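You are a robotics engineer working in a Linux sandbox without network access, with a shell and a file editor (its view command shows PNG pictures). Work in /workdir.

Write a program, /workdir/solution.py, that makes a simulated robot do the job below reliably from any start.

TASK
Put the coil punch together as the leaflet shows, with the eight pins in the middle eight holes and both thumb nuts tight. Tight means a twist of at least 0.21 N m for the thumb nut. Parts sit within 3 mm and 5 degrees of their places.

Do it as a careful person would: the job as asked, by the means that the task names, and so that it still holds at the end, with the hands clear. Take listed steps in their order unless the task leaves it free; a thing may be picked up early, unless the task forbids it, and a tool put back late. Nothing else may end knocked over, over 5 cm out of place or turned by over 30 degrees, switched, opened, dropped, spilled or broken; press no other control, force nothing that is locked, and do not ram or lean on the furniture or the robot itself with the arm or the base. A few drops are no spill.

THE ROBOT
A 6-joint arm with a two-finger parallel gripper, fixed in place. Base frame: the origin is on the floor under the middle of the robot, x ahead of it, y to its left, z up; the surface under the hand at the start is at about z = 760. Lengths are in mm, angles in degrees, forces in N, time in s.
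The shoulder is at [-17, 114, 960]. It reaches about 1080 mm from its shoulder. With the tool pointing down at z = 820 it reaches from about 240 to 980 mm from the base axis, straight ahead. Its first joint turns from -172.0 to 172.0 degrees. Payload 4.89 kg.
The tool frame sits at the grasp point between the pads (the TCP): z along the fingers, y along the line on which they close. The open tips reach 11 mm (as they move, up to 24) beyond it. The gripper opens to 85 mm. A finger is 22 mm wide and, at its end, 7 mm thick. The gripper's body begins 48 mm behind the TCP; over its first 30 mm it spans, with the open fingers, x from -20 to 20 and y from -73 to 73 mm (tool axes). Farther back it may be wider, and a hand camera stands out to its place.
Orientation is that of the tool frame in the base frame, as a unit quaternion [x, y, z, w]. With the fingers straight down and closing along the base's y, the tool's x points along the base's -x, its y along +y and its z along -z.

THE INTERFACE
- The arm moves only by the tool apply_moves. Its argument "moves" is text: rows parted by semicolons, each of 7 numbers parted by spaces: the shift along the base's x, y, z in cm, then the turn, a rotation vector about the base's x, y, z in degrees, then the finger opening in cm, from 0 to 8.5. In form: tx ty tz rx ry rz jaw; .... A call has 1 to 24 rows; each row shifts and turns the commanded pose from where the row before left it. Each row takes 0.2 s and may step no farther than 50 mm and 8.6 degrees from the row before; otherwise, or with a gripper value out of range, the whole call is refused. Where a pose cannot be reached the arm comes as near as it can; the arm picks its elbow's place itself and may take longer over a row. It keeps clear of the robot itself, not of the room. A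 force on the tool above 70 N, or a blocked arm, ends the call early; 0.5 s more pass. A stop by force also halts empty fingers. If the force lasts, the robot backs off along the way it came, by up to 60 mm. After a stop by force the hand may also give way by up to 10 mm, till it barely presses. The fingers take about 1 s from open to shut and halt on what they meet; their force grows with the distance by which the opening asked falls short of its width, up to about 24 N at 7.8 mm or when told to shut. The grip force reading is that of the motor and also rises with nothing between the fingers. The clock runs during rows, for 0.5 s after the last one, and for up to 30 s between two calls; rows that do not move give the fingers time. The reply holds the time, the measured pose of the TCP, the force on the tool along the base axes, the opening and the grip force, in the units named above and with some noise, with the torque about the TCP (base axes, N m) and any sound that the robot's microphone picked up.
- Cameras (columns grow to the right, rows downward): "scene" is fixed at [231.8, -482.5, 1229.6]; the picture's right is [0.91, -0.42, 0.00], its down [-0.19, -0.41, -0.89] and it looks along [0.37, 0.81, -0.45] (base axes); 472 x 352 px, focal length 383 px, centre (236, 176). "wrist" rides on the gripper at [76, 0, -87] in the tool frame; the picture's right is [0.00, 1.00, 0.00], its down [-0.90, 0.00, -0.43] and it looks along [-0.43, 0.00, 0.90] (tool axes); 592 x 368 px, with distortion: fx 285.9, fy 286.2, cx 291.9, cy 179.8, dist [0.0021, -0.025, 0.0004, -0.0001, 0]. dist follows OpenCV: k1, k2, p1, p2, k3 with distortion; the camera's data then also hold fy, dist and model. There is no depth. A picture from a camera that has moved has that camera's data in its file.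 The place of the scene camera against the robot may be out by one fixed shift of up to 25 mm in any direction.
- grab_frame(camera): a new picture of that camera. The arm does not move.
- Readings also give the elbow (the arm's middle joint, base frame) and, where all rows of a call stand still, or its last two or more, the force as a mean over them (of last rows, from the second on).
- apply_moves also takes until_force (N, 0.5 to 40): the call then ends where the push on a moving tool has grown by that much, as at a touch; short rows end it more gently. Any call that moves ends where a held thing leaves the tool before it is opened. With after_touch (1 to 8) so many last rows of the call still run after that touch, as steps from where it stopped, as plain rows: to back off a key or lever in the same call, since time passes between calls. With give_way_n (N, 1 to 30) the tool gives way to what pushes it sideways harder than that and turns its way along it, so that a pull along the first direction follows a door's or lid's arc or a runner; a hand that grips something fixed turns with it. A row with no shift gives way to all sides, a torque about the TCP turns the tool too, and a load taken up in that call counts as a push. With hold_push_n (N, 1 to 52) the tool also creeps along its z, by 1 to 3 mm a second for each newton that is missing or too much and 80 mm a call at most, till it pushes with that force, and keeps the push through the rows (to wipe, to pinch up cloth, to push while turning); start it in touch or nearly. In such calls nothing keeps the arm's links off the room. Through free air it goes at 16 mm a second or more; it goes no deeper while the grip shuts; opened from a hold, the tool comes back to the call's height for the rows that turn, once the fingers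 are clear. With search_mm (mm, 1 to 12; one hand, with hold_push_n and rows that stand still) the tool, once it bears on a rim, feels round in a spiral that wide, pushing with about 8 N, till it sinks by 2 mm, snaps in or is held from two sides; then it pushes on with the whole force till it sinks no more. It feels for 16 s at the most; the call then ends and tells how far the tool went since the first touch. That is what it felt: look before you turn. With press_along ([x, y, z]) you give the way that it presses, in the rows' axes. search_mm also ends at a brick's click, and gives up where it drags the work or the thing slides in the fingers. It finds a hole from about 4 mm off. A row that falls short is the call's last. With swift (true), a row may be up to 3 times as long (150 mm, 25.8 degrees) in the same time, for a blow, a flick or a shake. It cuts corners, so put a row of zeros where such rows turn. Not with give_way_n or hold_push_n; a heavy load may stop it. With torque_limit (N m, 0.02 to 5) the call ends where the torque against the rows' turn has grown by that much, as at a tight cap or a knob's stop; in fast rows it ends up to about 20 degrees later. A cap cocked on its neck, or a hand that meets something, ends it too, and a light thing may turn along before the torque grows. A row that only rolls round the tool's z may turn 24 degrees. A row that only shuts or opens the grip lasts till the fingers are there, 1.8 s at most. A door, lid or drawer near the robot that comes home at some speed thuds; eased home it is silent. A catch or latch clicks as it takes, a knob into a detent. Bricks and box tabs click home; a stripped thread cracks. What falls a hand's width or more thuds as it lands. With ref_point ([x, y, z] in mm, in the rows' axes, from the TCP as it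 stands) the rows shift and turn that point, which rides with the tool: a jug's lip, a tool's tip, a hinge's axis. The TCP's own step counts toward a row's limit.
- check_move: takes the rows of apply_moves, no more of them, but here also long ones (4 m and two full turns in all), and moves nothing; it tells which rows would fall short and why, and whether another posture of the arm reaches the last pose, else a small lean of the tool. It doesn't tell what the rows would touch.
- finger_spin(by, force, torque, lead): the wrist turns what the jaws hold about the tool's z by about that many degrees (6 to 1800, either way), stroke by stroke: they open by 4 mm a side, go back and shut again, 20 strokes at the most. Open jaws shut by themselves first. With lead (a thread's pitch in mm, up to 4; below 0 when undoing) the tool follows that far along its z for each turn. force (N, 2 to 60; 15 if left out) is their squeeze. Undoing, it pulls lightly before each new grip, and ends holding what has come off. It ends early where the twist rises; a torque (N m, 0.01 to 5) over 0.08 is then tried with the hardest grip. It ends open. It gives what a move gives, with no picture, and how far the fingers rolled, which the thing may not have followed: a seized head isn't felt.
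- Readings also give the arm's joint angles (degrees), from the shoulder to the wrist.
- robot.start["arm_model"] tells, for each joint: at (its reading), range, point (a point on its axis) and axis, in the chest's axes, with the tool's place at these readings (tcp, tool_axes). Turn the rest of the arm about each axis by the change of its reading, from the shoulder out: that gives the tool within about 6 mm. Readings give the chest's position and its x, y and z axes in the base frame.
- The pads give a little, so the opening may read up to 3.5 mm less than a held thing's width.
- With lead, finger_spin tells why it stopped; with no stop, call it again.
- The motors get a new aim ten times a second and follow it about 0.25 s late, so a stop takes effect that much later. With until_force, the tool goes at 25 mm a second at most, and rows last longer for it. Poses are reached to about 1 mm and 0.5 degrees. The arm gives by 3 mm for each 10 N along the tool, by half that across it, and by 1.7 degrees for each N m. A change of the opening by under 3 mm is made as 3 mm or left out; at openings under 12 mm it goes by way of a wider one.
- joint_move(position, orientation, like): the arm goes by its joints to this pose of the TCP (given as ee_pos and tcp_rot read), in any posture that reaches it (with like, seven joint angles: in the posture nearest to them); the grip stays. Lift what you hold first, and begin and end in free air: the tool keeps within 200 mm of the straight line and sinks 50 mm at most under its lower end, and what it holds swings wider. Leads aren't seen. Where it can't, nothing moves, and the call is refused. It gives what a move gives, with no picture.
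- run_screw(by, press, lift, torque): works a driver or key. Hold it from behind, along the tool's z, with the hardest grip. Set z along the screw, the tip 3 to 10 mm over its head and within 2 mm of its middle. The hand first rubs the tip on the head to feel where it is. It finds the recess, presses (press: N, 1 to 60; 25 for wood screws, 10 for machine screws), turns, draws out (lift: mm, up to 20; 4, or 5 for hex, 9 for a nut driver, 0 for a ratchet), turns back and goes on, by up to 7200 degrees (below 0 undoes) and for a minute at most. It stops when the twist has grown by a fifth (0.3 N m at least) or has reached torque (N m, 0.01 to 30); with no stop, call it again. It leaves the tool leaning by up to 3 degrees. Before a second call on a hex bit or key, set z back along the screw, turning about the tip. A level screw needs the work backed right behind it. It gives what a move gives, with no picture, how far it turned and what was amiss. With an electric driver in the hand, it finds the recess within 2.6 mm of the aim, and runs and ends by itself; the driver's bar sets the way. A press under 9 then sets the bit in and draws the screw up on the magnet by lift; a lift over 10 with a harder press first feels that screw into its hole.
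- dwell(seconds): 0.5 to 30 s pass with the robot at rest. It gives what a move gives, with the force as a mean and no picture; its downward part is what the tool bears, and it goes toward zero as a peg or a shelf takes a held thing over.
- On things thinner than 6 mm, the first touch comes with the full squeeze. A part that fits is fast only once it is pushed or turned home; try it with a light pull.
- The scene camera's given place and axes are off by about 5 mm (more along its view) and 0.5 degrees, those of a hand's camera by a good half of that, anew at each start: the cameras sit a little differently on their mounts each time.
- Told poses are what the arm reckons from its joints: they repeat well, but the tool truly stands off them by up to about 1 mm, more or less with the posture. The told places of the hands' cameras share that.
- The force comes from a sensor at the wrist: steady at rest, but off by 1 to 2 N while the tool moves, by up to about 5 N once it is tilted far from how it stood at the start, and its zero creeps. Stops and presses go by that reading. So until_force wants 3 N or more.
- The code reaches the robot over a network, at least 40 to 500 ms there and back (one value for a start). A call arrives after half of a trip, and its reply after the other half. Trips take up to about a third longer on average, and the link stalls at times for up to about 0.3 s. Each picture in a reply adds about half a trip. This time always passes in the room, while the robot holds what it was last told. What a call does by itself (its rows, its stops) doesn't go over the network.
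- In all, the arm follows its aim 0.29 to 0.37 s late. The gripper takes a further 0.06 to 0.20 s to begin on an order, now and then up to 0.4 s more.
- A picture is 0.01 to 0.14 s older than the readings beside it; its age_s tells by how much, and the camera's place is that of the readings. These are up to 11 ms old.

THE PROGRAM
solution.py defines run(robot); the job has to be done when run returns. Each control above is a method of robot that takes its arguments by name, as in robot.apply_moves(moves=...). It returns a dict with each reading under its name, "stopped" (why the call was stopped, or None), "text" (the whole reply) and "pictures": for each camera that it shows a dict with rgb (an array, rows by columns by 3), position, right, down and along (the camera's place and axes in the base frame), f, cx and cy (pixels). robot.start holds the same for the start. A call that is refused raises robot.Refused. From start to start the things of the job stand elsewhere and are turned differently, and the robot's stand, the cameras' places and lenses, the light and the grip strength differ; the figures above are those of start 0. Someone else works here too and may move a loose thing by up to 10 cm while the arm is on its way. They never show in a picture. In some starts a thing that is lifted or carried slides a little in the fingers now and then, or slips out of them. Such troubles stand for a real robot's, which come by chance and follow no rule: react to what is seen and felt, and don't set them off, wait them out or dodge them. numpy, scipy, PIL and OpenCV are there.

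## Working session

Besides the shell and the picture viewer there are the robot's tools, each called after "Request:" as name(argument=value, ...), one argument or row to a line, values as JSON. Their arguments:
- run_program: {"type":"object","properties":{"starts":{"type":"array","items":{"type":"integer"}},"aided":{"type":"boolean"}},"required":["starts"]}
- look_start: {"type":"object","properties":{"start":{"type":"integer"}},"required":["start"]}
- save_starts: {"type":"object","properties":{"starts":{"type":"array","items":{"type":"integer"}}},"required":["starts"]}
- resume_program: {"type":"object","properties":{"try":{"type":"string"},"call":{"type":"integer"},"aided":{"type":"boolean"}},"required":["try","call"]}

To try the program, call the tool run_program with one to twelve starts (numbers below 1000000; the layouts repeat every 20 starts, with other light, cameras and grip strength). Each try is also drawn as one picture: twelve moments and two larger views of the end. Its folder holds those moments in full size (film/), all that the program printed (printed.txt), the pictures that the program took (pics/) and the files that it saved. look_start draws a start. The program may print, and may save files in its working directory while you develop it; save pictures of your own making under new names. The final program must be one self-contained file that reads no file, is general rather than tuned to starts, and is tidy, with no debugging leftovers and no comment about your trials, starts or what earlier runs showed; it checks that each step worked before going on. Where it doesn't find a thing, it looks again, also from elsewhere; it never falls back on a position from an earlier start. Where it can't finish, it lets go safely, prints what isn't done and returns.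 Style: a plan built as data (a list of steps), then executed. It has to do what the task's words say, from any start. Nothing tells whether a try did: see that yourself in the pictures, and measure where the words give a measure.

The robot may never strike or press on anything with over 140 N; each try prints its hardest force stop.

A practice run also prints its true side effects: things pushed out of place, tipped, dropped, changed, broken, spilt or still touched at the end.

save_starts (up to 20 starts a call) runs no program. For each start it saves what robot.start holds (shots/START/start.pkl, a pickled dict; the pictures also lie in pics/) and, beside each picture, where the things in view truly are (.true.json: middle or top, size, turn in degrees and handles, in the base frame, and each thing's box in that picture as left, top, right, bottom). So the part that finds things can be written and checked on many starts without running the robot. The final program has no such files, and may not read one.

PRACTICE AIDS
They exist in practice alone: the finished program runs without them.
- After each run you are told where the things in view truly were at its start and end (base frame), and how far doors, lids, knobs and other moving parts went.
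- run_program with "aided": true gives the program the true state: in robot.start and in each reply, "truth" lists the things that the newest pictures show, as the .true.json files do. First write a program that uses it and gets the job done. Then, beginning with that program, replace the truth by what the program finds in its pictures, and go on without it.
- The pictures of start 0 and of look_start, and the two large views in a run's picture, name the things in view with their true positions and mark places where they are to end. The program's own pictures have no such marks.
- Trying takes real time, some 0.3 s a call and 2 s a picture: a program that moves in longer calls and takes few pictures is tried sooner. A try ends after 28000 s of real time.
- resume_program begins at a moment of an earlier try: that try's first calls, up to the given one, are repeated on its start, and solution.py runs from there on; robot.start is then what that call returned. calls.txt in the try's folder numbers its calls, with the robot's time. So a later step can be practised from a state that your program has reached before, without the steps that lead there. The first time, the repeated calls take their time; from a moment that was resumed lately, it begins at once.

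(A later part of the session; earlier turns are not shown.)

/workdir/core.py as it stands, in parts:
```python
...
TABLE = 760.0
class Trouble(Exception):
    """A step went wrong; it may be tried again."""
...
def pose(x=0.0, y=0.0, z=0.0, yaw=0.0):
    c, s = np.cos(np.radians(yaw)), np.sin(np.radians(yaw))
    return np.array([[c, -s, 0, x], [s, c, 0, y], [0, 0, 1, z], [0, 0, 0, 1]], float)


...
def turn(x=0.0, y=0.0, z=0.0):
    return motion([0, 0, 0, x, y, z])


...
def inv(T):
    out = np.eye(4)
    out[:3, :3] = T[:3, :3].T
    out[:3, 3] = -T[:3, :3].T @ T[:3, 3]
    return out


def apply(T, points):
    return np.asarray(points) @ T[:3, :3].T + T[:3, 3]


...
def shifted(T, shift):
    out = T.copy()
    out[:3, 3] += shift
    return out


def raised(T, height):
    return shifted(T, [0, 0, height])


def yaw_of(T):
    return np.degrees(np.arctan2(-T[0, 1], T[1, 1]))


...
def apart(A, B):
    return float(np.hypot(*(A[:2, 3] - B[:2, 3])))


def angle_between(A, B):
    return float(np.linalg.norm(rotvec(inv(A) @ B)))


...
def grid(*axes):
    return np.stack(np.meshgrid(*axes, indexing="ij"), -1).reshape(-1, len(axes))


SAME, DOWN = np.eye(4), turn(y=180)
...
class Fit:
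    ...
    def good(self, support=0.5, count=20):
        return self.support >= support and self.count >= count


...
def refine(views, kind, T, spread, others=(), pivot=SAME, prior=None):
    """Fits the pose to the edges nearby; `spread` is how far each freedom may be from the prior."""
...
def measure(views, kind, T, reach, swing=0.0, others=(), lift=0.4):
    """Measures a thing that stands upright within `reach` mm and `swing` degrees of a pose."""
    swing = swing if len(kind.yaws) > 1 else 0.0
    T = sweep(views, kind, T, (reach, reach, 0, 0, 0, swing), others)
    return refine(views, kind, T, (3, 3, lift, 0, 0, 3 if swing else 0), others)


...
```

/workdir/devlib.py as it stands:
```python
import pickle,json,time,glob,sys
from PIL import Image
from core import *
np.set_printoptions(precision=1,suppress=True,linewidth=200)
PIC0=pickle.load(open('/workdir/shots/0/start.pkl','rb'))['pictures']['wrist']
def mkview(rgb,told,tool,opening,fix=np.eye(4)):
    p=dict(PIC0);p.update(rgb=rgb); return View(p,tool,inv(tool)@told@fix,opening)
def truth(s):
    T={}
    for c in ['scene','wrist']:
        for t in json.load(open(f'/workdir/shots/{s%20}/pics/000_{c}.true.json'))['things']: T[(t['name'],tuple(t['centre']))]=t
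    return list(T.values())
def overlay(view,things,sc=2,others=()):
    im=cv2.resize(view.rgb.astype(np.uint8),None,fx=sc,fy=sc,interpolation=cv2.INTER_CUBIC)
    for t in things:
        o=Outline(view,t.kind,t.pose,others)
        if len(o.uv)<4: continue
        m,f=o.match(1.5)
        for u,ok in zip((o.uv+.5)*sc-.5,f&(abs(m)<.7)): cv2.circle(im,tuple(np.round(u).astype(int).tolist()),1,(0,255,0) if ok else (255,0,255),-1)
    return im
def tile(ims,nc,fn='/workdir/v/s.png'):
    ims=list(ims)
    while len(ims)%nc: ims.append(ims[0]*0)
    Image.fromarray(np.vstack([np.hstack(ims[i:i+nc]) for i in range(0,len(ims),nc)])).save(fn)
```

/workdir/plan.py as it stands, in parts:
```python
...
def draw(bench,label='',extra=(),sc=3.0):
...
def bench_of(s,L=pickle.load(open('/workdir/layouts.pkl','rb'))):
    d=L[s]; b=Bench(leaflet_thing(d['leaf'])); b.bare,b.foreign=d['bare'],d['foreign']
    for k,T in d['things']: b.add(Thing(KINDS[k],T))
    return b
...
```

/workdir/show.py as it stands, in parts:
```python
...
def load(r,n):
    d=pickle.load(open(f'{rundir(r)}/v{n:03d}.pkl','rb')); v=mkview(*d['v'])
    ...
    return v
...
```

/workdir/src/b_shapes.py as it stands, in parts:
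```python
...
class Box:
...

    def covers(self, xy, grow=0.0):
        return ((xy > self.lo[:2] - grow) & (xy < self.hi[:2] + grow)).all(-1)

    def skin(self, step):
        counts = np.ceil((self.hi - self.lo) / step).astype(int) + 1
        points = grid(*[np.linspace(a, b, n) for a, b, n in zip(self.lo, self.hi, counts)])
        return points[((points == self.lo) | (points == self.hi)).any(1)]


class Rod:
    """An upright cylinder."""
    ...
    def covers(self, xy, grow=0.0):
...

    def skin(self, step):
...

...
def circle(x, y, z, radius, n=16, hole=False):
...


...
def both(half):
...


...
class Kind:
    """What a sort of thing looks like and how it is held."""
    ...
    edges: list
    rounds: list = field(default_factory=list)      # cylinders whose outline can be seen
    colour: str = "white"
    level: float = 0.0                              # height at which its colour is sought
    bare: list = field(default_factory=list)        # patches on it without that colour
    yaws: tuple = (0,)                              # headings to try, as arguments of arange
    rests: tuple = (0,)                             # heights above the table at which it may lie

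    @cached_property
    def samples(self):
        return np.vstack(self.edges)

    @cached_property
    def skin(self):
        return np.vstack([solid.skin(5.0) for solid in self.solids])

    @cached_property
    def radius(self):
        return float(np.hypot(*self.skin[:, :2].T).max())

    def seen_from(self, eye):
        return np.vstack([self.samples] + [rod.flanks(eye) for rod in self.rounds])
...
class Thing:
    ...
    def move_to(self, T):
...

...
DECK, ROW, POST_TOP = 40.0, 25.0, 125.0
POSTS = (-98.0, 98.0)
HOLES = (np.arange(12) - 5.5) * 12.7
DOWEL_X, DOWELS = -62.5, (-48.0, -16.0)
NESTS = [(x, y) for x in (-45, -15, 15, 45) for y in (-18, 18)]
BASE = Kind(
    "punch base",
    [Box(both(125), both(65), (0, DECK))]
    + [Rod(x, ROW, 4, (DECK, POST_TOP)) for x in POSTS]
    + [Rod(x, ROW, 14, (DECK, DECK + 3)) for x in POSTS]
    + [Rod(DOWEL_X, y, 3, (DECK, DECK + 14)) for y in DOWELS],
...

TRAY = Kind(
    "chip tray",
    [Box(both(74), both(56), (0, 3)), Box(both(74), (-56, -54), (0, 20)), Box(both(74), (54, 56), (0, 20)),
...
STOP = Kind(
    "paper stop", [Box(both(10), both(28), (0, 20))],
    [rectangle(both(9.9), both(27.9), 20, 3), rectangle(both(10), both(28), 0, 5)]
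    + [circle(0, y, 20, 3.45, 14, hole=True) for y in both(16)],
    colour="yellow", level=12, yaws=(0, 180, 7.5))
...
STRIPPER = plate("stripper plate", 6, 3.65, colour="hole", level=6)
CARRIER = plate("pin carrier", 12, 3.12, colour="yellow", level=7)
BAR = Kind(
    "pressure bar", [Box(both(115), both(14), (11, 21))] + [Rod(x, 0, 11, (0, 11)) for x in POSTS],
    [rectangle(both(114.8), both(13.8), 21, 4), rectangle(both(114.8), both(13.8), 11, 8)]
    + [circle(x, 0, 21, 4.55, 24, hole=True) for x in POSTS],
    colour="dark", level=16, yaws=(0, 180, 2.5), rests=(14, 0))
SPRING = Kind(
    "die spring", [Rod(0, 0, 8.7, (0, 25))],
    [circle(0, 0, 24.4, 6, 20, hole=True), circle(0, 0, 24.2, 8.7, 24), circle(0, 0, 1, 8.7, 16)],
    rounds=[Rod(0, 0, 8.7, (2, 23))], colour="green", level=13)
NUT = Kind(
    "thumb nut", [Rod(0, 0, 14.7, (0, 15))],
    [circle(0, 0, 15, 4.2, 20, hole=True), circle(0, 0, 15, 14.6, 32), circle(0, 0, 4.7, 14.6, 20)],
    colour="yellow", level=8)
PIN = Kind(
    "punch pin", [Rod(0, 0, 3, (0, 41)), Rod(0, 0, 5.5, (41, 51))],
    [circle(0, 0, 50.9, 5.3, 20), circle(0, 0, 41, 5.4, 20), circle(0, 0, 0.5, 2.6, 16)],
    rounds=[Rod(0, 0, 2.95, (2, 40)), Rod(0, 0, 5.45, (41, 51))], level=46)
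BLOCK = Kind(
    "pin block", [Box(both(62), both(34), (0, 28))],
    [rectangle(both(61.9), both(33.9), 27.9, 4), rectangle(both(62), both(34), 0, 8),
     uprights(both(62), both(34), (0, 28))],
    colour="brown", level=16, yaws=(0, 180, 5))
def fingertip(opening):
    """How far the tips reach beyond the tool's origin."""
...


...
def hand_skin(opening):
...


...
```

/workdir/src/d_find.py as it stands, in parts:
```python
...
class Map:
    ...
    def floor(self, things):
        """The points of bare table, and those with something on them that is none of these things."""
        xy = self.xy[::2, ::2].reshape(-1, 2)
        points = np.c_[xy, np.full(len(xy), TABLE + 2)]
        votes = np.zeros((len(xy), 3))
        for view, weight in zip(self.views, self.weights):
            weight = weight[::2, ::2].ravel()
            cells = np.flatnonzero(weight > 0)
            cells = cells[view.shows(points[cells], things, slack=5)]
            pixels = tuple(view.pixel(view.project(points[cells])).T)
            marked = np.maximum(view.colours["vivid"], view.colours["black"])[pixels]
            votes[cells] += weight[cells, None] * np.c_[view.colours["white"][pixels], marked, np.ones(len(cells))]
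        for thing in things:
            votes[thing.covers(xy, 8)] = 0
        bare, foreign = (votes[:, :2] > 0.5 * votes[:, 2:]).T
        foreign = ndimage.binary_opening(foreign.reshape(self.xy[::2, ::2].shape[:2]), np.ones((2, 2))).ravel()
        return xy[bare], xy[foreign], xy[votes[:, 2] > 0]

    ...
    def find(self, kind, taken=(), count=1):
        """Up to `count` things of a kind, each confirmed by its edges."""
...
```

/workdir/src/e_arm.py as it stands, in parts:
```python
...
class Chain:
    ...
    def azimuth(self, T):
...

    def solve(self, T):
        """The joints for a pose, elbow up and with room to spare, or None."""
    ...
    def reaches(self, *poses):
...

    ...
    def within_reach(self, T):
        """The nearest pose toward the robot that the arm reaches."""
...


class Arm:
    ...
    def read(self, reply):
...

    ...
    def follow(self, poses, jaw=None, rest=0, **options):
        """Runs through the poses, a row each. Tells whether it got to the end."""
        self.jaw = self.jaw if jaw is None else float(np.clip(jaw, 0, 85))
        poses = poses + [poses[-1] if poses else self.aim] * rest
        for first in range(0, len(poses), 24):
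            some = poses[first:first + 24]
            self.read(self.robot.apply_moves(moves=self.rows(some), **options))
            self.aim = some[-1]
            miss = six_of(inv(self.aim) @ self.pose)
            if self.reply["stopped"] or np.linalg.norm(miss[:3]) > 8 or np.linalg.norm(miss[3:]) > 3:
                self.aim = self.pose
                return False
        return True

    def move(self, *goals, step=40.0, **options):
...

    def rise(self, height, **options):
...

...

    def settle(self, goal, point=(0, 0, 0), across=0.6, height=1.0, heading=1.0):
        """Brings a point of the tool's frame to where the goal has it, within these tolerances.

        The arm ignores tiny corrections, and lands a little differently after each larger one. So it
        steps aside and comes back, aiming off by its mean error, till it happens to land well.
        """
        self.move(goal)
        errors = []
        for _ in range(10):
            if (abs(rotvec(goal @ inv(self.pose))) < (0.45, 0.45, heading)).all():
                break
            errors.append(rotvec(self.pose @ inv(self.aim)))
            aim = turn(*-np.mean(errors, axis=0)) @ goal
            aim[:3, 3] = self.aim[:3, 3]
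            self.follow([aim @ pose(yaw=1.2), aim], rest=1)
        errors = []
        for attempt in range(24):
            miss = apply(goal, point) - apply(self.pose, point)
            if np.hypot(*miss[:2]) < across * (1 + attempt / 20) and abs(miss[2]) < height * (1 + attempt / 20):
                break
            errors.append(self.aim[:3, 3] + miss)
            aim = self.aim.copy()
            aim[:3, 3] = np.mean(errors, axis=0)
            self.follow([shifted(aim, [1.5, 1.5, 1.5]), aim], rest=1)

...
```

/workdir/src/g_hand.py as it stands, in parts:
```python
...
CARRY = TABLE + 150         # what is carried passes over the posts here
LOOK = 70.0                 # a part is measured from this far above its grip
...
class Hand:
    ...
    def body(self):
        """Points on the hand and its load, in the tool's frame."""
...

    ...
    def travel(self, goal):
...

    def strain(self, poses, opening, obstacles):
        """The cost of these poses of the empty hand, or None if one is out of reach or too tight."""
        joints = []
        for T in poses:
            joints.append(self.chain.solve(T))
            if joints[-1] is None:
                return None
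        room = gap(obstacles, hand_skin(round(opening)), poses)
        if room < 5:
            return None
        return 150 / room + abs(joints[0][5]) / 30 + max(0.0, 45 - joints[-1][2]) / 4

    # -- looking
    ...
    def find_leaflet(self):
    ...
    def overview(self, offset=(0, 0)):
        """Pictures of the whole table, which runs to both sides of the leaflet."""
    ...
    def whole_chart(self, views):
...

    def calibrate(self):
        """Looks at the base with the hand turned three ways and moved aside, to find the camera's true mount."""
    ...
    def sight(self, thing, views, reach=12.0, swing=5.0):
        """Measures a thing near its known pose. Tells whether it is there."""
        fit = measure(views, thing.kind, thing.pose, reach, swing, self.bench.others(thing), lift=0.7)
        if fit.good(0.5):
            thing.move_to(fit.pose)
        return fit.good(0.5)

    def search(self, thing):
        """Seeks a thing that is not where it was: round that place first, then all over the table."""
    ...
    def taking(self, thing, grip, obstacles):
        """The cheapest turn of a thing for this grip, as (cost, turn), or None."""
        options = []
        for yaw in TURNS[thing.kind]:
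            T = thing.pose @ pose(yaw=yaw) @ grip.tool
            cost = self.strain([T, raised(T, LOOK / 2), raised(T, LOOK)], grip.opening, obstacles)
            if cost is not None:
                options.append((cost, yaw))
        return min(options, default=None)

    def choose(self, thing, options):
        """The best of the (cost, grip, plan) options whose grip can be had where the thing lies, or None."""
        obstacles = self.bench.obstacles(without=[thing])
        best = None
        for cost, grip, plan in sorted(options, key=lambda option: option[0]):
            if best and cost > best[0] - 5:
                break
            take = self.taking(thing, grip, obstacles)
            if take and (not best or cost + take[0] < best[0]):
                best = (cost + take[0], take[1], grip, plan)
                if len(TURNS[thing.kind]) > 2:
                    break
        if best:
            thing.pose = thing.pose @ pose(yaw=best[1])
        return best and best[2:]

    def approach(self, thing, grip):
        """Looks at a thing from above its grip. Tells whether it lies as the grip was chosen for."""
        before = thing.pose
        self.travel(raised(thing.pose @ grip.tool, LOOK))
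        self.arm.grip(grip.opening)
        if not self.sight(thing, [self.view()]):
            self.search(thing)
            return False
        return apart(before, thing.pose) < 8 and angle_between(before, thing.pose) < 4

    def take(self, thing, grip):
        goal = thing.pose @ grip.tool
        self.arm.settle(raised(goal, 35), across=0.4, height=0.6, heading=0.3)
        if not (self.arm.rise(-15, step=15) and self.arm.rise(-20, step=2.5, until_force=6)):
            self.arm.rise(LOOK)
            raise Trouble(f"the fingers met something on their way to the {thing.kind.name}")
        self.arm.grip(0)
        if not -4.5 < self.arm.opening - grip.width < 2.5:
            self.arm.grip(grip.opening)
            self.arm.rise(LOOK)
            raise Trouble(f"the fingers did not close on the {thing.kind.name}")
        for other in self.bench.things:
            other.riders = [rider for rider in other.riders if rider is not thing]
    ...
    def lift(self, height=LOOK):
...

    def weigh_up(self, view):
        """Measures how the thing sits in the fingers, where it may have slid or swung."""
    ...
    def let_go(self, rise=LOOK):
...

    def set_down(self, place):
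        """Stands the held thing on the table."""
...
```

View /workdir/v/s.png

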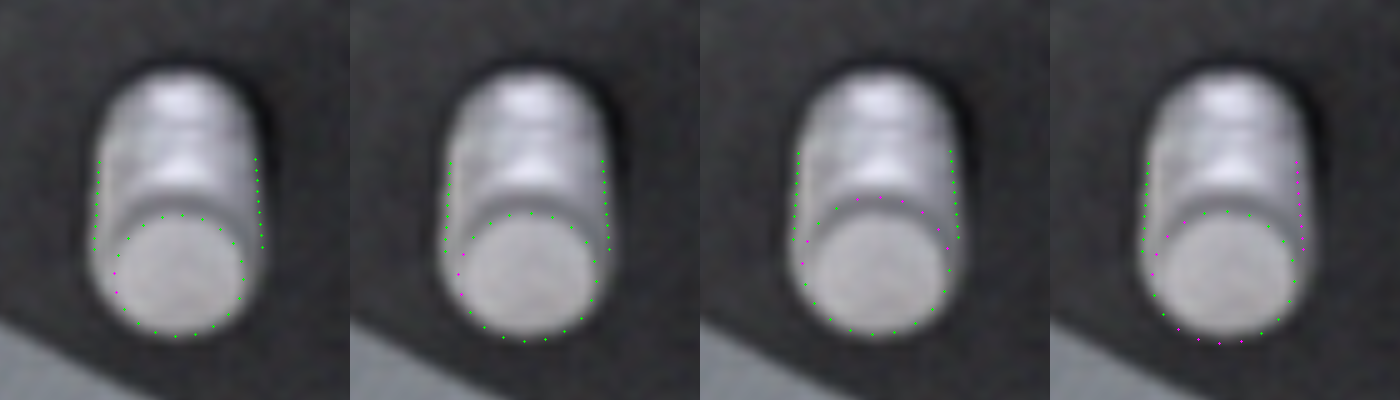

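```bash
cd /workdir && python - <<'E'
import re
def sub(fn,a,b):
    s=open(fn).read(); assert s.count(a)==1,(fn,a,s.count(a)); open(fn,'w').write(s.replace(a,b))
sub('src/b_shapes.py','''TRAY = Kind(
''','''STUD = Kind(
    "threaded end of the post", [Rod(0, 0, 4, (0, 17)), Rod(0, 0, 3, (17, 18))],
    [circle(0, 0, 18, 3.05, 20)], rounds=[Rod(0, 0, 4, (2, 16))])

TRAY = Kind(
''')
sub('src/b_shapes.py','''    def covers(self, xy, grow=0.0):
        return self.kind.covers((xy - self.pose[:2, 3]) @ self.pose[:2, :2], grow)
''','''    def covers(self, xy, grow=0.0):
        return self.kind.covers((xy - self.pose[:2, 3]) @ self.pose[:2, :2], grow)

    def is_at(self, T, distance, angle):
        return np.linalg.norm((self.pose - T)[:3, 3]) < distance and angle_between(self.pose, T) < angle
''')
sub('src/b_shapes.py','''    @cached_property
    def radius(self):''','''    @cached_property
    def footprint(self):
        return np.unique(np.round(self.skin * [1, 1, 0] / 8) * 8, axis=0)

    @cached_property
    def radius(self):''')
sub('src/d_find.py','''        for thing in things:
            votes[thing.covers(xy, 8)] = 0
''','''        for thing in things:
            votes[thing.covers(xy, 8)] = (1, 0, 1) if thing.pose[2, 3] < TABLE + 3 else 0
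''')
E
cat > src/f_bench.py <<'E'

# ---------------------------------------------------------------- the bench

STOCK = {BASE: 1, TRAY: 1, BLOCK: 1, CARRIER: 1, STRIPPER: 1, BAR: 1, STOP: 1, NUT: 2, SPRING: 2}


class Bench:
    """What is known of the table: the leaflet, the things of the job, bare cloth and foreign things."""

    def __init__(self, leaflet):
        self.leaflet, self.things = leaflet, []
        self.bare, self.foreign = np.zeros((0, 2)), np.zeros((0, 2))

    def all_of(self, *kinds):
        return [thing for thing in self.things if thing.kind in kinds]

    @property
    def base(self):
        return self.all_of(BASE)[0]

    def loose(self, *kinds):
        return [thing for thing in self.all_of(*kinds) if thing not in self.base.riders]

    def others(self, thing):
        """The things that may hide a part of this one."""
        return [other for other in self.things
                if other is not thing and apart(other.pose, thing.pose) < other.kind.radius + thing.kind.radius + 80]

    def add(self, thing):
        self.things.append(thing)
        if thing.kind is BLOCK:
            thing.riders = [Thing(PIN, thing.pose @ pose(x, y, 4)) for x, y in NESTS]
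            self.things += thing.riders

    def take_stock(self, chart):
        """Adds the things that are still missing, and tells whether all are there now."""
        for kind, count in STOCK.items():
            for thing in chart.find(kind, self.things, count - len(self.all_of(kind))):
                self.add(thing)
        return all(len(self.all_of(kind)) == count for kind, count in STOCK.items())

    def note_floor(self, chart):
        bare, foreign, seen = chart.floor(self.things)
        if len(seen):
            fresh = cKDTree(seen)
            self.bare, self.foreign = (np.vstack([old[fresh.query(old)[0] > 3], new])
                                       for old, new in ((self.bare, bare), (self.foreign, foreign)))

    def obstacles(self, without=()):
        points = [thing.skin for thing in self.things + [self.leaflet] if thing not in without]
        points += [np.c_[self.foreign, np.full(len(self.foreign), TABLE + z)] for z in (4, 12, 20)]
        return cKDTree(np.vstack(points), balanced_tree=False)

    def room(self, things):
        """A function that tells how far points are from these things, from foreign ones and from the cloth's edge."""
        low, high, cell = self.bare.min(0) - 60, self.bare.max(0) + 60, 4.0
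        shape = tuple(((high - low) / cell).astype(int) + 1)

        def cells(points):
            return tuple(np.moveaxis(np.clip(np.rint((points[..., :2] - low) / cell), 0, np.array(shape) - 1), -1, 0)
                         .astype(int))

        free = np.zeros(shape, bool)
        free[cells(self.bare)] = True
        free = ndimage.binary_closing(free, iterations=5)
        for points in [self.foreign, self.leaflet.skin] + [thing.skin for thing in things]:
            free[cells(points)] = False
        distance = cell * ndimage.distance_transform_edt(free)
        return lambda points: distance[cells(points)]


def gap(obstacles, points, poses, most=30.0):
    """How near these points of the tool's frame come to an obstacle, at any of the poses."""
    moved = np.vstack([apply(T, points) for T in poses])
    return min(most, obstacles.query(moved, distance_upper_bound=most)[0].min())


# ---------------------------------------------------------------- room for the tray

FRONT = pose(y=-133)        # where the tray stands, in the base's frame, before it is slid in
CORRIDOR = Kind("way of the tray", [Box(both(74), (-190, -70), (0, 1)), Box(both(26), (-220, -190), (0, 1))], [])
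SLEDGE = Kind("underside of the base", [Box(both(125), both(65), (0, 1))], [])
DRAG_RADIUS = 105.0         # how far from its middle the friction under the base acts


def dragged(T, post, shift):
    """The poses through which the base goes while one of its posts is pulled along."""
    poses, count = [T], int(np.ceil(np.linalg.norm(shift) / 15))
    step = np.asarray(shift) / count
    for _ in range(count):
        T = poses[-1]
        x, y, _ = lever = T[:3, :3] @ (post, ROW, 0)
        swing = np.degrees((x * step[1] - y * step[0]) / (DRAG_RADIUS ** 2 + lever @ lever))
        poses.append(pose(*T[:3, 3] + lever + step, yaw_of(T) + swing) @ pose(-post, -ROW))
    return poses


def drag_plans(start, room):
    """Series of pulls on the base that leave room before its slot, as (cost, pulls, poses passed)."""
    rim = SLEDGE.footprint[~SLEDGE.covers(SLEDGE.footprint[:, :2], -8)]
    least = np.minimum(room(apply(start, rim)) - 4, 20)
    plans = [(0.0, [], [start])]
    for wanted in (12, 28, 28):
        yield sorted((plan for plan in plans if room(apply(plan[2][-1], CORRIDOR.footprint)).min() >= wanted),
                     key=lambda plan: plan[0])
        longer = []
        for cost, pulls, passed in plans:
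            for post, heading in grid(POSTS, np.arange(0, 360, 30)):
                for length in (30, 60, 100, 150):
                    shift = pose(yaw=heading)[:3, 0] * length
                    poses = dragged(passed[-1], post, shift)
                    if any((room(apply(T, rim)) < least).any() for T in poses):
                        break
                    longer.append((cost + length, pulls + [(post, shift)], passed + poses))
        plans = longer


# ---------------------------------------------------------------- grips

@dataclass(eq=False)
class Grip:
    tool: np.ndarray        # the tool's pose in the part's frame
    width: float
    opening: float          # before taking and after letting go
    cost: float


def grips(width, tips, spots=((0, 0),), yaws=(0, 180), leans=(0,), room=12.0, cost=0.0):
    """Grips with the fingertips at that height. At yaw 0 the fingers close along the part's y."""
    return [Grip(pose(x, y, tips + 5 + 11 * abs(np.sin(np.radians(lean))), yaw) @ DOWN @ turn(y=lean)
                 @ pose(z=5 - fingertip(width)), width, width + room, cost + abs(lean) / 5)
            for x, y in spots for yaw in yaws for lean in leans]


ROUND = tuple(range(0, 360, 20))
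LEANS = (0, -15, 15, -30, 30, -45, 45, -60, 60)
HANDLE = [(0, -72.5)]

# For each part: the turns that leave it the same, the grips to fit it with, and those that merely move it.
TURNS = {TRAY: (0,), STOP: (0, 180), STRIPPER: (0,), CARRIER: (0,), BAR: (0, 180),
         SPRING: ROUND, NUT: ROUND, PIN: ROUND}
GRIPS = {TRAY: grips(13, 9, HANDLE, (-90,), room=16) + grips(13, 9, HANDLE, (90,), room=16, cost=15),
         STOP: grips(20, 5, yaws=(90, -90)),
         STRIPPER: grips(34, -1) + grips(34, 1.2, cost=10), CARRIER: grips(34, 1.2),
         BAR: grips(28, 8, [(25, 0)], (180,)) + grips(28, 8, [(-25, 0)], (0,)) + grips(28, 8, cost=10),
         SPRING: grips(18, 13, yaws=ROUND[::2]), NUT: grips(30, 3, yaws=ROUND[::2]),
         PIN: grips(11, 42.5, [(3, 0)], (180,)) + grips(11, 42.5, [(3, 0)], (0,), cost=5)}
MOVING_GRIPS = {
    TRAY: grips(13, 9, HANDLE, (90, -90), LEANS, room=16)
    + grips(3, 7, [(73, 0), (-73, 0), (73, 35), (-73, 35), (73, -35), (-73, -35)], (90, -90), LEANS, 18, 8)
    + grips(3, 7, [(0, 55), (50, 55), (-50, 55), (45, -55), (-45, -55)], (0, 180), LEANS, 18, 8),
    STOP: grips(20, 5, yaws=(90, -90), leans=LEANS) + grips(56, 5, leans=LEANS, cost=6),
    STRIPPER: grips(34, 1.2, leans=LEANS), CARRIER: grips(34, 1.2, leans=LEANS), BAR: grips(28, 8, leans=LEANS),
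    SPRING: grips(18, 7, yaws=(0,), leans=LEANS), NUT: grips(30, 3, yaws=(0,), leans=LEANS)}
POST_GRIPS = grips(8, 57, room=24)

E
python - <<'E'
def sub(fn,a,b):
    s=open(fn).read(); assert s.count(a)==1,(fn,a,s.count(a)); open(fn,'w').write(s.replace(a,b))
g='/workdir/src/g_hand.py'
sub(g,'''    def strain(self, poses, opening, obstacles):
        """The cost of these poses of the empty hand, or None if one is out of reach or too tight."""
        joints = []
        for T in poses:
            joints.append(self.chain.solve(T))
            if joints[-1] is None:
                return None
        room = gap(obstacles, hand_skin(round(opening)), poses)
        if room < 5:
            return None
        return 150 / room + abs(joints[0][5]) / 30 + max(0.0, 45 - joints[-1][2]) / 4
''','''    def strain(self, T, rise, grip, obstacles):
        """The cost of coming down to a pose from that far above, or None if it is out of reach or too tight."""
        outward = pose(yaw=-self.chain.azimuth(T))[:2] @ T[:, 2]
        if outward[0] < -0.3 or abs(outward[1]) > 0.65 or apply(T, hand_skin(round(grip.width)))[:, 2].min() < TABLE + 1:
            return None
        low = self.chain.solve(T)
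        high = None if low is None else self.chain.solve(raised(T, rise))
        if high is None:
            return None
        room = gap(obstacles, hand_skin(round(grip.opening)), [raised(T, h) for h in (0, rise / 2, rise)])
        if room < 5:
            return None
        return 150 / room + abs(low[5]) / 30 + max(0.0, 45 - high[2]) / 4 + 10 * abs(outward[1])
''')
sub(g,'''            T = thing.pose @ pose(yaw=yaw) @ grip.tool
            cost = self.strain([T, raised(T, LOOK / 2), raised(T, LOOK)], grip.opening, obstacles)
''','''            cost = self.strain(thing.pose @ pose(yaw=yaw) @ grip.tool, LOOK, grip, obstacles)
''')
sub(g,'''        """The best of the (cost, grip, plan) options whose grip can be had where the thing lies, or None."""
        obstacles = self.bench.obstacles(without=[thing])
        best = None
        for cost, grip, plan in sorted(options, key=lambda option: option[0]):
            if best and cost > best[0] - 5:
                break
            take = self.taking(thing, grip, obstacles)
            if take and (not best or cost + take[0] < best[0]):
                best = (cost + take[0], take[1], grip, plan)
                if len(TURNS[thing.kind]) > 2:
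                    break
        if best:
            thing.pose = thing.pose @ pose(yaw=best[1])
        return best and best[2:]
''','''        """The grip of the best (cost, grip) option that can be had where the thing lies, or None."""
        obstacles = self.bench.obstacles(without=[thing])
        best = None
        for cost, grip in sorted(options, key=lambda option: option[0]):
            if best and cost > best[0] - 5:
                break
            take = self.taking(thing, grip, obstacles)
            if take and (not best or cost + take[0] < best[0]):
                best = (cost + take[0], take[1], grip)
                if len(TURNS[thing.kind]) > 2:
                    break
        if best:
            thing.pose = thing.pose @ pose(yaw=best[1])
        return best and best[2]
''')
sub(g,'''        return apart(before, thing.pose) < 8 and angle_between(before, thing.pose) < 4

    def take(self, thing, grip):
        goal = thing.pose @ grip.tool
        self.arm.settle(raised(goal, 35), across=0.4, height=0.6, heading=0.3)
        if not (self.arm.rise(-15, step=15) and self.arm.rise(-20, step=2.5, until_force=6)):
            self.arm.rise(LOOK)
            raise Trouble(f"the fingers met something on their way to the {thing.kind.name}")
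        self.arm.grip(0)
        if not -4.5 < self.arm.opening - grip.width < 2.5:
            self.arm.grip(grip.opening)
            self.arm.rise(LOOK)
            raise Trouble(f"the fingers did not close on the {thing.kind.name}")
''','''        return thing.is_at(before, 8, 4)

    def close_on(self, name, goal, grip, above=35.0):
        """Comes down round something and shuts the fingers on it."""
        self.arm.settle(raised(goal, above), across=0.4, height=0.6, heading=0.3)
        if self.arm.rise(-above, step=3, until_force=6):
            self.arm.grip(0)
            if -4.5 < self.arm.opening - grip.width < 2.5:
                return
        grip.cost += 3
        self.arm.grip(grip.opening)
        self.arm.move(raised(goal, LOOK))
        raise Trouble(f"the fingers did not get hold of the {name}")

    def take(self, thing, grip):
        self.close_on(thing.kind.name, thing.pose @ grip.tool, grip)
''')
sub(g,'''        if not self.sight(thing, [self.view()]):
            self.search(thing)
            return False
''','''        if not self.sight(thing, [self.view()]):
            self.search(thing)
            return False
''')
sub(g,'''        fit = measure(views, thing.kind, thing.pose, reach, swing, self.bench.others(thing), lift=0.7)
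        if fit.good(0.5):
            thing.move_to(fit.pose)
        return fit.good(0.5)
''','''        fit = measure(views, thing.kind, thing.pose, reach, swing, self.bench.others(thing), lift=0.7)
        there = fit.good(0.72 if thing.kind is BASE else 0.5)
        if there:
            thing.move_to(fit.pose)
        return there
''')
s=open(g).read()
s+='''
    # -- moving things on the table

    def free_places(self, thing, kept_clear=()):
        """Places for a thing on bare cloth within easy reach, the best first. It swings round with the arm."""
        room = self.bench.room([other for other in self.bench.things if other is not thing] + list(kept_clear))
        spots = np.unique(np.round(self.bench.bare / 20) * 20, axis=0)
        spare = room(spots) - thing.kind.radius
        reach = np.linalg.norm(spots - self.chain.points[0, :2], axis=1)
        cost = np.linalg.norm(spots - thing.pose[:2, 3], axis=1) - 5 * np.minimum(spare, 70)
        usable = (spare > 20) & (reach > 380 + thing.kind.radius) & (reach < 860 - thing.kind.radius)
        places = []
        for spot in spots[usable][np.argsort(cost[usable])]:
            place = pose(*spot, TABLE)
            if len(places) < 8 and all(apart(place, other) > 50 for other in places):
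                swing = self.chain.azimuth(place) - self.chain.azimuth(thing.pose)
                places.append(place @ pose(yaw=yaw_of(thing.pose) + swing))
        return places

    def carry(self, thing, places):
        """Moves a thing to the first of these places that the hand can serve, if it still lies where it did."""
        obstacles = self.bench.obstacles(without=[thing])
        takes = [(take[0] + grip.cost, pose(yaw=take[1]), grip) for grip in MOVING_GRIPS[thing.kind]
                 for take in [self.taking(thing, grip, obstacles)] if take]
        takes.sort(key=lambda take: take[0])
        for place in places:
            for _, turned, grip in takes[:8]:
                if self.strain(place @ turned @ grip.tool, LOOK, grip, obstacles) is not None:
                    thing.pose = thing.pose @ turned
                    if self.approach(thing, grip):
                        self.take(thing, grip)
                        self.lift()
                        self.set_down(place @ turned)
                    return
        raise Trouble(f"there is no grip for the {thing.kind.name}")

    def post_grip(self, T, post, shift, obstacles):
        """The tool's pose for pulling on a post of the base at this pose, or None. The pads face the pull."""
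        at = pose(*apply(T, (post, ROW, 0)), np.degrees(np.arctan2(shift[1], shift[0])) - 90)
        options = []
        for grip in POST_GRIPS:
            costs = [self.strain(shifted(at @ grip.tool, way), 90, grip, obstacles) for way in (0, shift)]
            if None not in costs:
                options.append((sum(costs), at @ grip.tool))
        return min(options, key=lambda option: option[0], default=(None, None))[1]

    def drag(self, post, shift):
        """Pulls the base along the table by a post, if it still stands where it did."""
        base, grip = self.bench.base, POST_GRIPS[0]
        before, obstacles = base.pose, self.bench.obstacles(without=[base])
        self.travel(raised(self.post_grip(before, post, shift, obstacles), 90))
        self.arm.grip(grip.opening)
        if not self.sight(base, [self.view()]):
            self.search(base)
        goal = self.post_grip(base.pose, post, shift, obstacles)
        if goal is None or not base.is_at(before, 8, 4):
            return
        self.close_on("post", goal, grip, 80)
        start = self.arm.pose
        self.arm.move(shifted(self.arm.aim, shift), step=4, until_force=35)
        self.arm.move(shifted(self.arm.pose, -shift / np.linalg.norm(shift)), rest=1)
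        base.move_to(dragged(base.pose, post, (self.arm.pose - start)[:3, 3] * (1, 1, 0) + 1e-3)[-1])
        self.arm.grip(grip.opening)
        self.arm.rise(90, step=20)
        self.search(base)
'''
open(g,'w').write(s)
sub('/workdir/src/e_arm.py','np.linalg.norm(miss[:3]) > 8 or','np.linalg.norm(miss[:3]) > 12 or')
E
cat > src/h_work.py <<'E'


# ---------------------------------------------------------------- the work

@dataclass
class Step:
    name: str
    action: object
    kind: Kind = None
    seat: np.ndarray = None     # the part's place in the base's frame
    mouth: float = POST_TOP     # height of its underside where it meets post, dowel or hole

    @property
    def drop(self):
        return self.mouth - self.seat[2, 3]


STAR = [(1, 0), (-1, 0), (0, 1), (0, -1), (0.8, 0.8), (-0.8, -0.8), (0.8, -0.8), (-0.8, 0.8)]
FEELERS = [(0, 0), (0, 0)] + [0.8 * pose(yaw=angle)[:2, 0] for angle in (0, 180, 60, 240, 120, 300)]
PITCH, THREAD_START, TIGHT = 1.25, 7.6, 0.3


class Fitter(Hand):
    """Carries out the steps."""

    def survey(self, step):
        if not self.bench:
            self.find_leaflet()
        views = self.overview()
        chart = self.whole_chart(views)
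        if not self.bench.take_stock(chart):
            chart = self.whole_chart(views + self.overview((-60, 110)))
            if not self.bench.take_stock(chart):
                raise Trouble("not all the parts are to be seen")
        self.bench.note_floor(chart)
        self.calibrate()

    def seating(self, step, T, obstacles):
        """The grips with which the hand can bring a part to its seat on a base at this pose, with their costs."""
        for grip in GRIPS[step.kind]:
            cost = self.strain(T @ step.seat @ grip.tool, step.drop + 25, grip, obstacles)
            if step.kind is TRAY and self.strain(T @ FRONT @ grip.tool, LOOK, grip, obstacles) is None:
                continue
            if cost is not None:
                yield cost + grip.cost, grip

    def fetch(self, step):
        """Takes a part for the step, with a grip that serves at its seat."""
        base = self.bench.base
        for _ in range(5):
            thing = min(self.bench.loose(step.kind), key=lambda part: apart(part.pose, base.pose))
            obstacles = self.bench.obstacles(without=[base, *base.riders, thing])
            grip = self.choose(thing, self.seating(step, base.pose, obstacles))
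            if not grip:
                self.carry(thing, self.free_places(thing))
            elif self.approach(thing, grip):
                return self.take(thing, grip)
        raise Trouble(f"the {step.kind.name} cannot be taken")

    # -- the tray

    def plan_room(self):
        """The pulls on the base after which the tray can go in and all seats are in reach, and the ground needed."""
        base, light = self.bench.base, self.bench.loose(TRAY, STOP, SPRING, NUT)
        room = self.bench.room([thing for thing in self.bench.things if thing not in (base, *light)])
        obstacles = self.bench.obstacles(without=[base, *light])

        def can_pull(pulls):
            T = base.pose
            for post, shift in pulls:
                if self.post_grip(T, post, shift, obstacles) is None:
                    return False
                T = dragged(T, post, shift)[-1]
            return all(any(self.seating(step, T, obstacles)) for step in PLAN if step.kind)

        for plans in drag_plans(base.pose, room):
            for _, pulls, passed in plans[:60]:
                if can_pull(pulls):
                    return pulls, [Thing(CORRIDOR, passed[-1])] + [Thing(SLEDGE, T) for T in passed[1:]]
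        raise Trouble("there is no room to slide the tray in")

    def make_room(self):
        """Takes one step toward a clear way into the slot. Tells whether it was clear already."""
        pulls, ground = self.plan_room()
        for thing in self.bench.loose(STOP, SPRING, NUT, TRAY):
            needed = ground[1:] if thing.kind is TRAY else ground
            if any(area.covers(thing.skin[:, :2], 15).any() for area in needed):
                self.carry(thing, self.free_places(thing, ground))
                return False
        if pulls:
            self.drag(*pulls[0])
        return not pulls

    def look_at_base(self):
        """Measures the base from above its front edge."""
        base = self.bench.base
        stands = [raised(base.pose @ pose(y=y, yaw=yaw), 190) @ DOWN for y, yaw in ((-10, -90), (-30, 90))]
        self.travel(self.chain.within_reach(min(stands, key=lambda T: angle_between(T, self.arm.aim))))
        view = self.view()
        if not self.sight(base, [view]):
            self.search(base)
        return view

    def slide_in(self, step):
        base, tray = self.bench.base, self.bench.all_of(TRAY)[0]
        for _ in range(16):
            if not self.make_room():
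                continue
            if tray.is_at(base.pose @ FRONT, 7, 4):
                self.look_at_base()
                if tray.is_at(base.pose @ FRONT, 7, 4):
                    break
            else:
                self.carry(tray, [base.pose @ FRONT] + self.free_places(tray, [Thing(CORRIDOR, base.pose)]))
        else:
            raise Trouble("the tray cannot be brought before the slot")
        self.fetch(step)
        self.lift(10)
        for side, height in ((0, 2), (0, 1), (0.8, 2), (-0.8, 2), (0, 3), (1.6, 1.5), (-1.6, 1.5)):
            self.weigh_up(self.view())
            track = base.pose @ pose(side, 0, step.seat[2, 3] + height)
            self.arm.settle(track @ pose(y=-126) @ inv(self.hold), apply(self.hold, (0, 56, 0)), 0.25, 0.4, 0.15)
            if self.push(track, 20, 1.5, 5):
                break
            self.push(track, -12, 4)
        else:
            raise Trouble("the tray does not enter the slot")
        self.push(track, 90, 4, 10)
        self.push(track, 8, 1, 4)
        self.arm.rise(-4, step=1, until_force=3)
        self.let_go()
        self.confirm(tray, step)

    def push(self, frame, length, step, force=None):
        """Moves the hand along the y of a frame. Tells whether it got that far without meeting the force."""
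        options = {"until_force": force} if force else {}
        return self.arm.move(shifted(self.arm.aim, length * frame[:3, 1]), step=step, **options)

    # -- parts that go on from above

    def look_at_seat(self, step, stand, target, reach):
        self.travel(stand)
        view = self.view()
        self.weigh_up(view)
        if not self.sight(target, [view], reach):
            self.search(self.bench.base)
            raise Trouble("the base is not where it was")

    def aim_at(self, step):
        """Looks at the base and at the held part from beside the seat. Gives the seat's pose."""
        base = self.bench.base
        if step.kind is PIN:
            carrier = self.bench.all_of(CARRIER)[0]
            self.look_at_seat(step, base.pose @ step.seat @ pose(0, 31, step.drop + 12) @ inv(self.hold), carrier, 6)
            return carrier.pose @ pose(step.seat[0, 3], 0, -29)
        above = raised(base.pose @ step.seat, CARRY - TABLE - step.seat[2, 3]) @ inv(self.hold)
        obstacles = self.bench.obstacles(without=[self.held])
        middle = (inv(above) @ base.pose)[:2, 3]
        sides = [above @ pose(np.clip(middle[0] + 25, -60, 60), y) for y in both(55)]
        stand = max(sides, key=lambda T: self.chain.reaches(T) * gap(obstacles, self.body(), [T])
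                    - 0.05 * apart(T, base.pose))
        self.look_at_seat(step, stand, base, 12)
        if step.kind is NUT:
            stud = Thing(STUD, base.pose @ step.seat)
            self.look_at_seat(step, raised(stud.pose, step.drop + 9) @ inv(self.hold) @ pose(x=-26), stud, 3)
            return stud.pose
        return base.pose @ step.seat

    def bring_over(self, step, seat):
        """Holds the part right above its mouth."""
        mouth = raised(seat, step.drop) @ inv(self.hold)
        self.arm.move(raised(mouth, min(25.0, self.arm.aim[2, 3] - mouth[2, 3]) if step.kind is not STOP else 100))
        self.arm.settle(raised(mouth, 3), self.hold[:3, 3], 0.2, heading=0.08 if step.kind.radius > 100 else 0.3)

    def thread_on(self, step):
        """Lowers the held part past its mouth. Gives its seat."""
        for offset in FEELERS:
            seat = self.aim_at(step) @ pose(*offset)
            self.bring_over(step, seat)
            if self.arm.rise(-9, step=1, until_force=4 if step.kind in (PIN, NUT) else 5):
                return seat
            self.lift(10)
        raise Trouble(f"the {step.kind.name} does not go on")

    def height_over(self, seat):
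        return (self.arm.pose @ self.hold)[2, 3] - seat[2, 3]

    def slide_down(self, seat):
        """Lowers the held part to its seat. Where it catches, it is rocked under a light push."""
        for _ in range(8):
            if self.height_over(seat) < 4 or self.arm.rise(3 - self.height_over(seat), step=3, until_force=5):
                self.arm.rise(-5, step=1, until_force=3)
                return
            middle = raised(self.arm.aim, -1.5)
            self.arm.follow([shifted(middle, [x, y, 0]) for x, y in STAR] + [middle], rest=2, until_force=14)
        raise Trouble(f"the {self.held.kind.name} sticks on its way down")

    def put_on(self, step):
        if not self.held:
            self.fetch(step)
            self.lift()
        thing = self.held
        self.slide_down(self.thread_on(step))
        self.let_go()
        self.confirm(thing, step)

    def confirm(self, thing, step):
        base = self.bench.base
        seat = base.pose @ step.seat
        thing.pose = seat
        fit = refine([self.view()], thing.kind, seat, (1, 1, 2, 0.5, 0.5, 0.5), self.bench.others(thing))
        base.riders.append(thing)

    # -- the nuts

    def screw_on(self, step):
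        if not self.held:
            self.fetch(step)
            self.lift()
        nut = self.held
        seat = self.thread_on(step)
        self.slide_down(raised(seat, THREAD_START))
        for _ in range(6):
            why = self.arm.spin(by=900, force=15, torque=TIGHT, lead=PITCH)
            if why:
                break
        height = self.height_over(seat)
        self.let_go()
        if "twist" not in (why or "") or height > 2.5:
            raise Trouble(f"the {nut.kind.name} did not run down ({why})")
        self.confirm(nut, step)


PLAN = [
    Step("find the parts", Fitter.survey),
    Step("chip tray into the slot", Fitter.slide_in, TRAY, pose(0, -12, 8), 50),
    Step("paper stop on the dowels", Fitter.put_on, STOP, pose(DOWEL_X, -32, DECK), DECK + 14),
    Step("stripper plate on the posts", Fitter.put_on, STRIPPER, pose(0, ROW, 43)),
    *[Step(f"spring {n} on its post", Fitter.put_on, SPRING, pose(x, ROW, 49)) for n, x in enumerate(POSTS, 1)],
    Step("pin carrier on the springs", Fitter.put_on, CARRIER, pose(0, ROW, 74)),
    *[Step(f"pin {n} in its hole", Fitter.put_on, PIN, pose(x, ROW, 45), 86) for n, x in enumerate(HOLES[2:10], 1)],
    Step("pressure bar on the posts", Fitter.put_on, BAR, pose(0, ROW, 86)),
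    *[Step(f"thumb nut {n} tight", Fitter.screw_on, NUT, pose(x, ROW, 107)) for n, x in enumerate(POSTS, 1)],
]


def run(robot):
    fitter = Fitter(robot)
    for step in PLAN:
        step.action(fitter, step)
E
python - <<'E'
def sub(fn,a,b):
    s=open(fn).read(); assert s.count(a)==1,(fn,a,s.count(a)); open(fn,'w').write(s.replace(a,b))
sub('/workdir/src/e_arm.py','''    def settle(self''','''    def spin(self, **options):
        """Turns what the fingers hold, stroke by stroke. Gives the reason if it ends early."""
        self.read(self.robot.finger_spin(**options))
        self.aim, self.jaw = self.pose, self.opening
        return self.reply["stopped"]

    def settle(self''')
E
./build.sh dev_log.py
cat > t_room.py <<'E'
from plan import *
import sys
class R: start=pickle.load(open('/workdir/shots/0/start.pkl','rb'))
ims=[]
for s in (map(int,sys.argv[1:]) if sys.argv[1:] else range(20)):
    R.start=pickle.load(open(f'/workdir/shots/{s}/start.pkl','rb'))
    f=Fitter(R); f.bench=b=bench_of(s); t=time.time(); msg=[]; ex=[]
    xy=grid(np.arange(200,1200,4),np.arange(-900,900,4))
    b.bare=np.vstack([b.bare]+[xy[th.covers(xy,8)] for th in b.things if th.pose[2,3]<763])
    def approach(th,g): 
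        T=th.pose@g.tool; msg.append('%s lean %.0f w%.0f'%(th.kind.name.split()[1],np.degrees(np.arccos(-T[2,2])),g.width)); f.t=th; return True
    f.approach=approach; f.take=lambda *a:0; f.lift=lambda *a:0
    def sd(p): ex.append(copy(f.t)); f.t.pose=p
    f.set_down=sd
    def drag(post,shift): msg.append(f'drag {post} {shift[:2].round()}'); ex.append(copy(b.base)); b.base.pose=dragged(b.base.pose,post,shift)[-1]
    f.drag=drag
    try:
        tray=b.all_of(TRAY)[0]
        for _ in range(12):
            if not f.make_room(): continue
            if tray.is_at(b.base.pose@FRONT,7,4): break
            f.carry(tray,[b.base.pose@FRONT]+f.free_places(tray,[Thing(CORRIDOR,b.base.pose)]))
        ims.append(draw(b,s,ex,3.6)); msg.append('|')
        for st in PLAN[1:]:
            if b.loose(st.kind):
                n=len(msg); f.fetch(st); msg.pop(); b.base.riders.append(f.t); f.t.pose=b.base.pose@st.seat
    except Trouble as e: msg.append('TROUBLE '+str(e))
    print(s,'%.0fs'%(time.time()-t),'; '.join(msg),flush=True)
tile(ims,5)
E
OMP_NUM_THREADS=1 timeout 560 python t_room.py
```

```text
0 3s tray lean 0 w13; |; TROUBLE there is no grip for the paper stop
1 4s spring lean 0 w18; spring lean 0 w18; TROUBLE there is no grip for the chip tray
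2 11s spring lean 0 w18; tray lean 0 w13; |
3 9s drag -98.0 [-130.  -75.]; tray lean 0 w13; |; nut lean 45 w30; nut lean 60 w30
4 3s tray lean 0 w3; |; TROUBLE there is no grip for the paper stop
5 10s tray lean 0 w13; |; nut lean 30 w30; TROUBLE there is no grip for the thumb nut
6 8s tray lean 15 w3; |
7 16s tray lean 0 w13; drag 98.0 [150.   0.]; tray lean 0 w13; |
8 6s stop lean 0 w20; tray lean 0 w13; |; TROUBLE there is no grip for the pressure bar
9 6s tray lean 0 w3; |; TROUBLE there is no grip for the pressure bar
10 7s spring lean 0 w18; drag -98.0 [-50.  87.]; tray lean 15 w3; |; TROUBLE there is no grip for the pressure bar
11 0s TROUBLE there is no room to slide the tray in
12 9s stop lean 0 w20; spring lean 0 w18; tray lean 0 w13; |
13 10s stop lean 30 w20; spring lean 0 w18; tray lean 0 w3; |; nut lean 60 w30; nut lean 60 w30
14 1s TROUBLE there is no grip for the paper stop
15 9s tray lean 0 w3; |
16 10s spring lean 0 w18; drag 98.0 [-87. -50.]; tray lean 0 w3; |
17 74s TROUBLE there is no room to slide the tray in
18 6s spring lean 0 w18; tray lean 0 w13; |; TROUBLE there is no grip for the thumb nut
19 9s TROUBLE there is no room to slide the tray in
```

```bash
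cd /workdir && cat > t_dbg.py <<'E'
from plan import *
class R: pass
for s,kind in ((0,STOP),(4,STOP),(5,NUT),(8,BAR),(9,BAR),(10,BAR),(18,NUT),(1,TRAY)):
    R.start=pickle.load(open(f'/workdir/shots/{s}/start.pkl','rb')); f=Fitter(R); f.bench=b=bench_of(s)
    for th in b.all_of(kind):
        ob=b.obstacles(without=[th]); g=GRIPS[kind][0]; T=th.pose@g.tool
        print(s,kind.name,th.pose[:3,3],round(yaw_of(th.pose)),f.chain.points[0],'low',apply(T,hand_skin(round(g.width)))[:,2].min().round(1),f.chain.solve(T),f.chain.solve(raised(T,70)),round(gap(ob,hand_skin(round(g.opening)),[T]),1))
print(f.chain.limits)
E
OMP_NUM_THREADS=1 python t_dbg.py
```

```text
0 paper stop [470.1 133.  751.9] 172 [ 60.2   0.  960. ] low 756.9 [ -0.2  16.7 134.7 151.4  90.   98. ] [ -0.2   6.1 131.5 137.6  90.   98. ] 30.0
4 paper stop [637.3 177.4 755.1] 16 [ 60.    0.1 960. ] low 760.1 [   4.3   32.4  105.8  138.3   90.  -101.6] [   4.3   25.7  103.3  129.    90.  -101.6] 4.4
5 thumb nut [454.9  40.7 755.2] 0 [ 60.    0.4 960.1] low 758.2 [-13.9  13.2 140.  153.2  90.  -13.9] [-13.9   1.5 136.5 138.   90.  -13.9] 30.0
5 thumb nut [652.7 126.9 757.6] 0 [ 60.    0.4 960.1] low 760.6 [ -0.7  32.6 105.5 138.1  90.   -0.7] [ -0.7  25.9 103.  128.9  90.   -0.7] 30.0
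8 pressure bar [821.3 512.4 757.1] 91 [ 60.1   0.1 960. ] low 765.1 None None 1.4
9 pressure bar [911.3 522.5 758.6] 96 [ 59.9  -0.1 960.1] low 766.6 None None 30.0
10 pressure bar [863.6 485.6 762. ] 118 [ 60.    0.1 960. ] low 770.0 None None 20.8
18 thumb nut [ 518.4 -142.8  752.3] 0 [ 60.1   0.1 959.9] low 755.3 [-33.5  21.6 126.9 148.5  90.  -33.5] [-33.5  12.3 124.1 136.5  90.  -33.5] 30.0
18 thumb nut [ 509.  -241.3  760.2] 0 [ 60.1   0.1 959.9] low 763.2 [-43.5  23.2 121.9 145.1  90.  -43.5] [-43.5  14.9 119.  133.9  90.  -43.5] 30.0
1 chip tray [1005.8  -70.1  753.5] 37 [ 60.1   0.1 959.9] low 762.5 None None 12.6
[[-162.  162.]
 [ -87.  104.]
 [  22.  156.]
 [ -58.  265.]
 [-162.  162.]
 [-167.  167.]]
```

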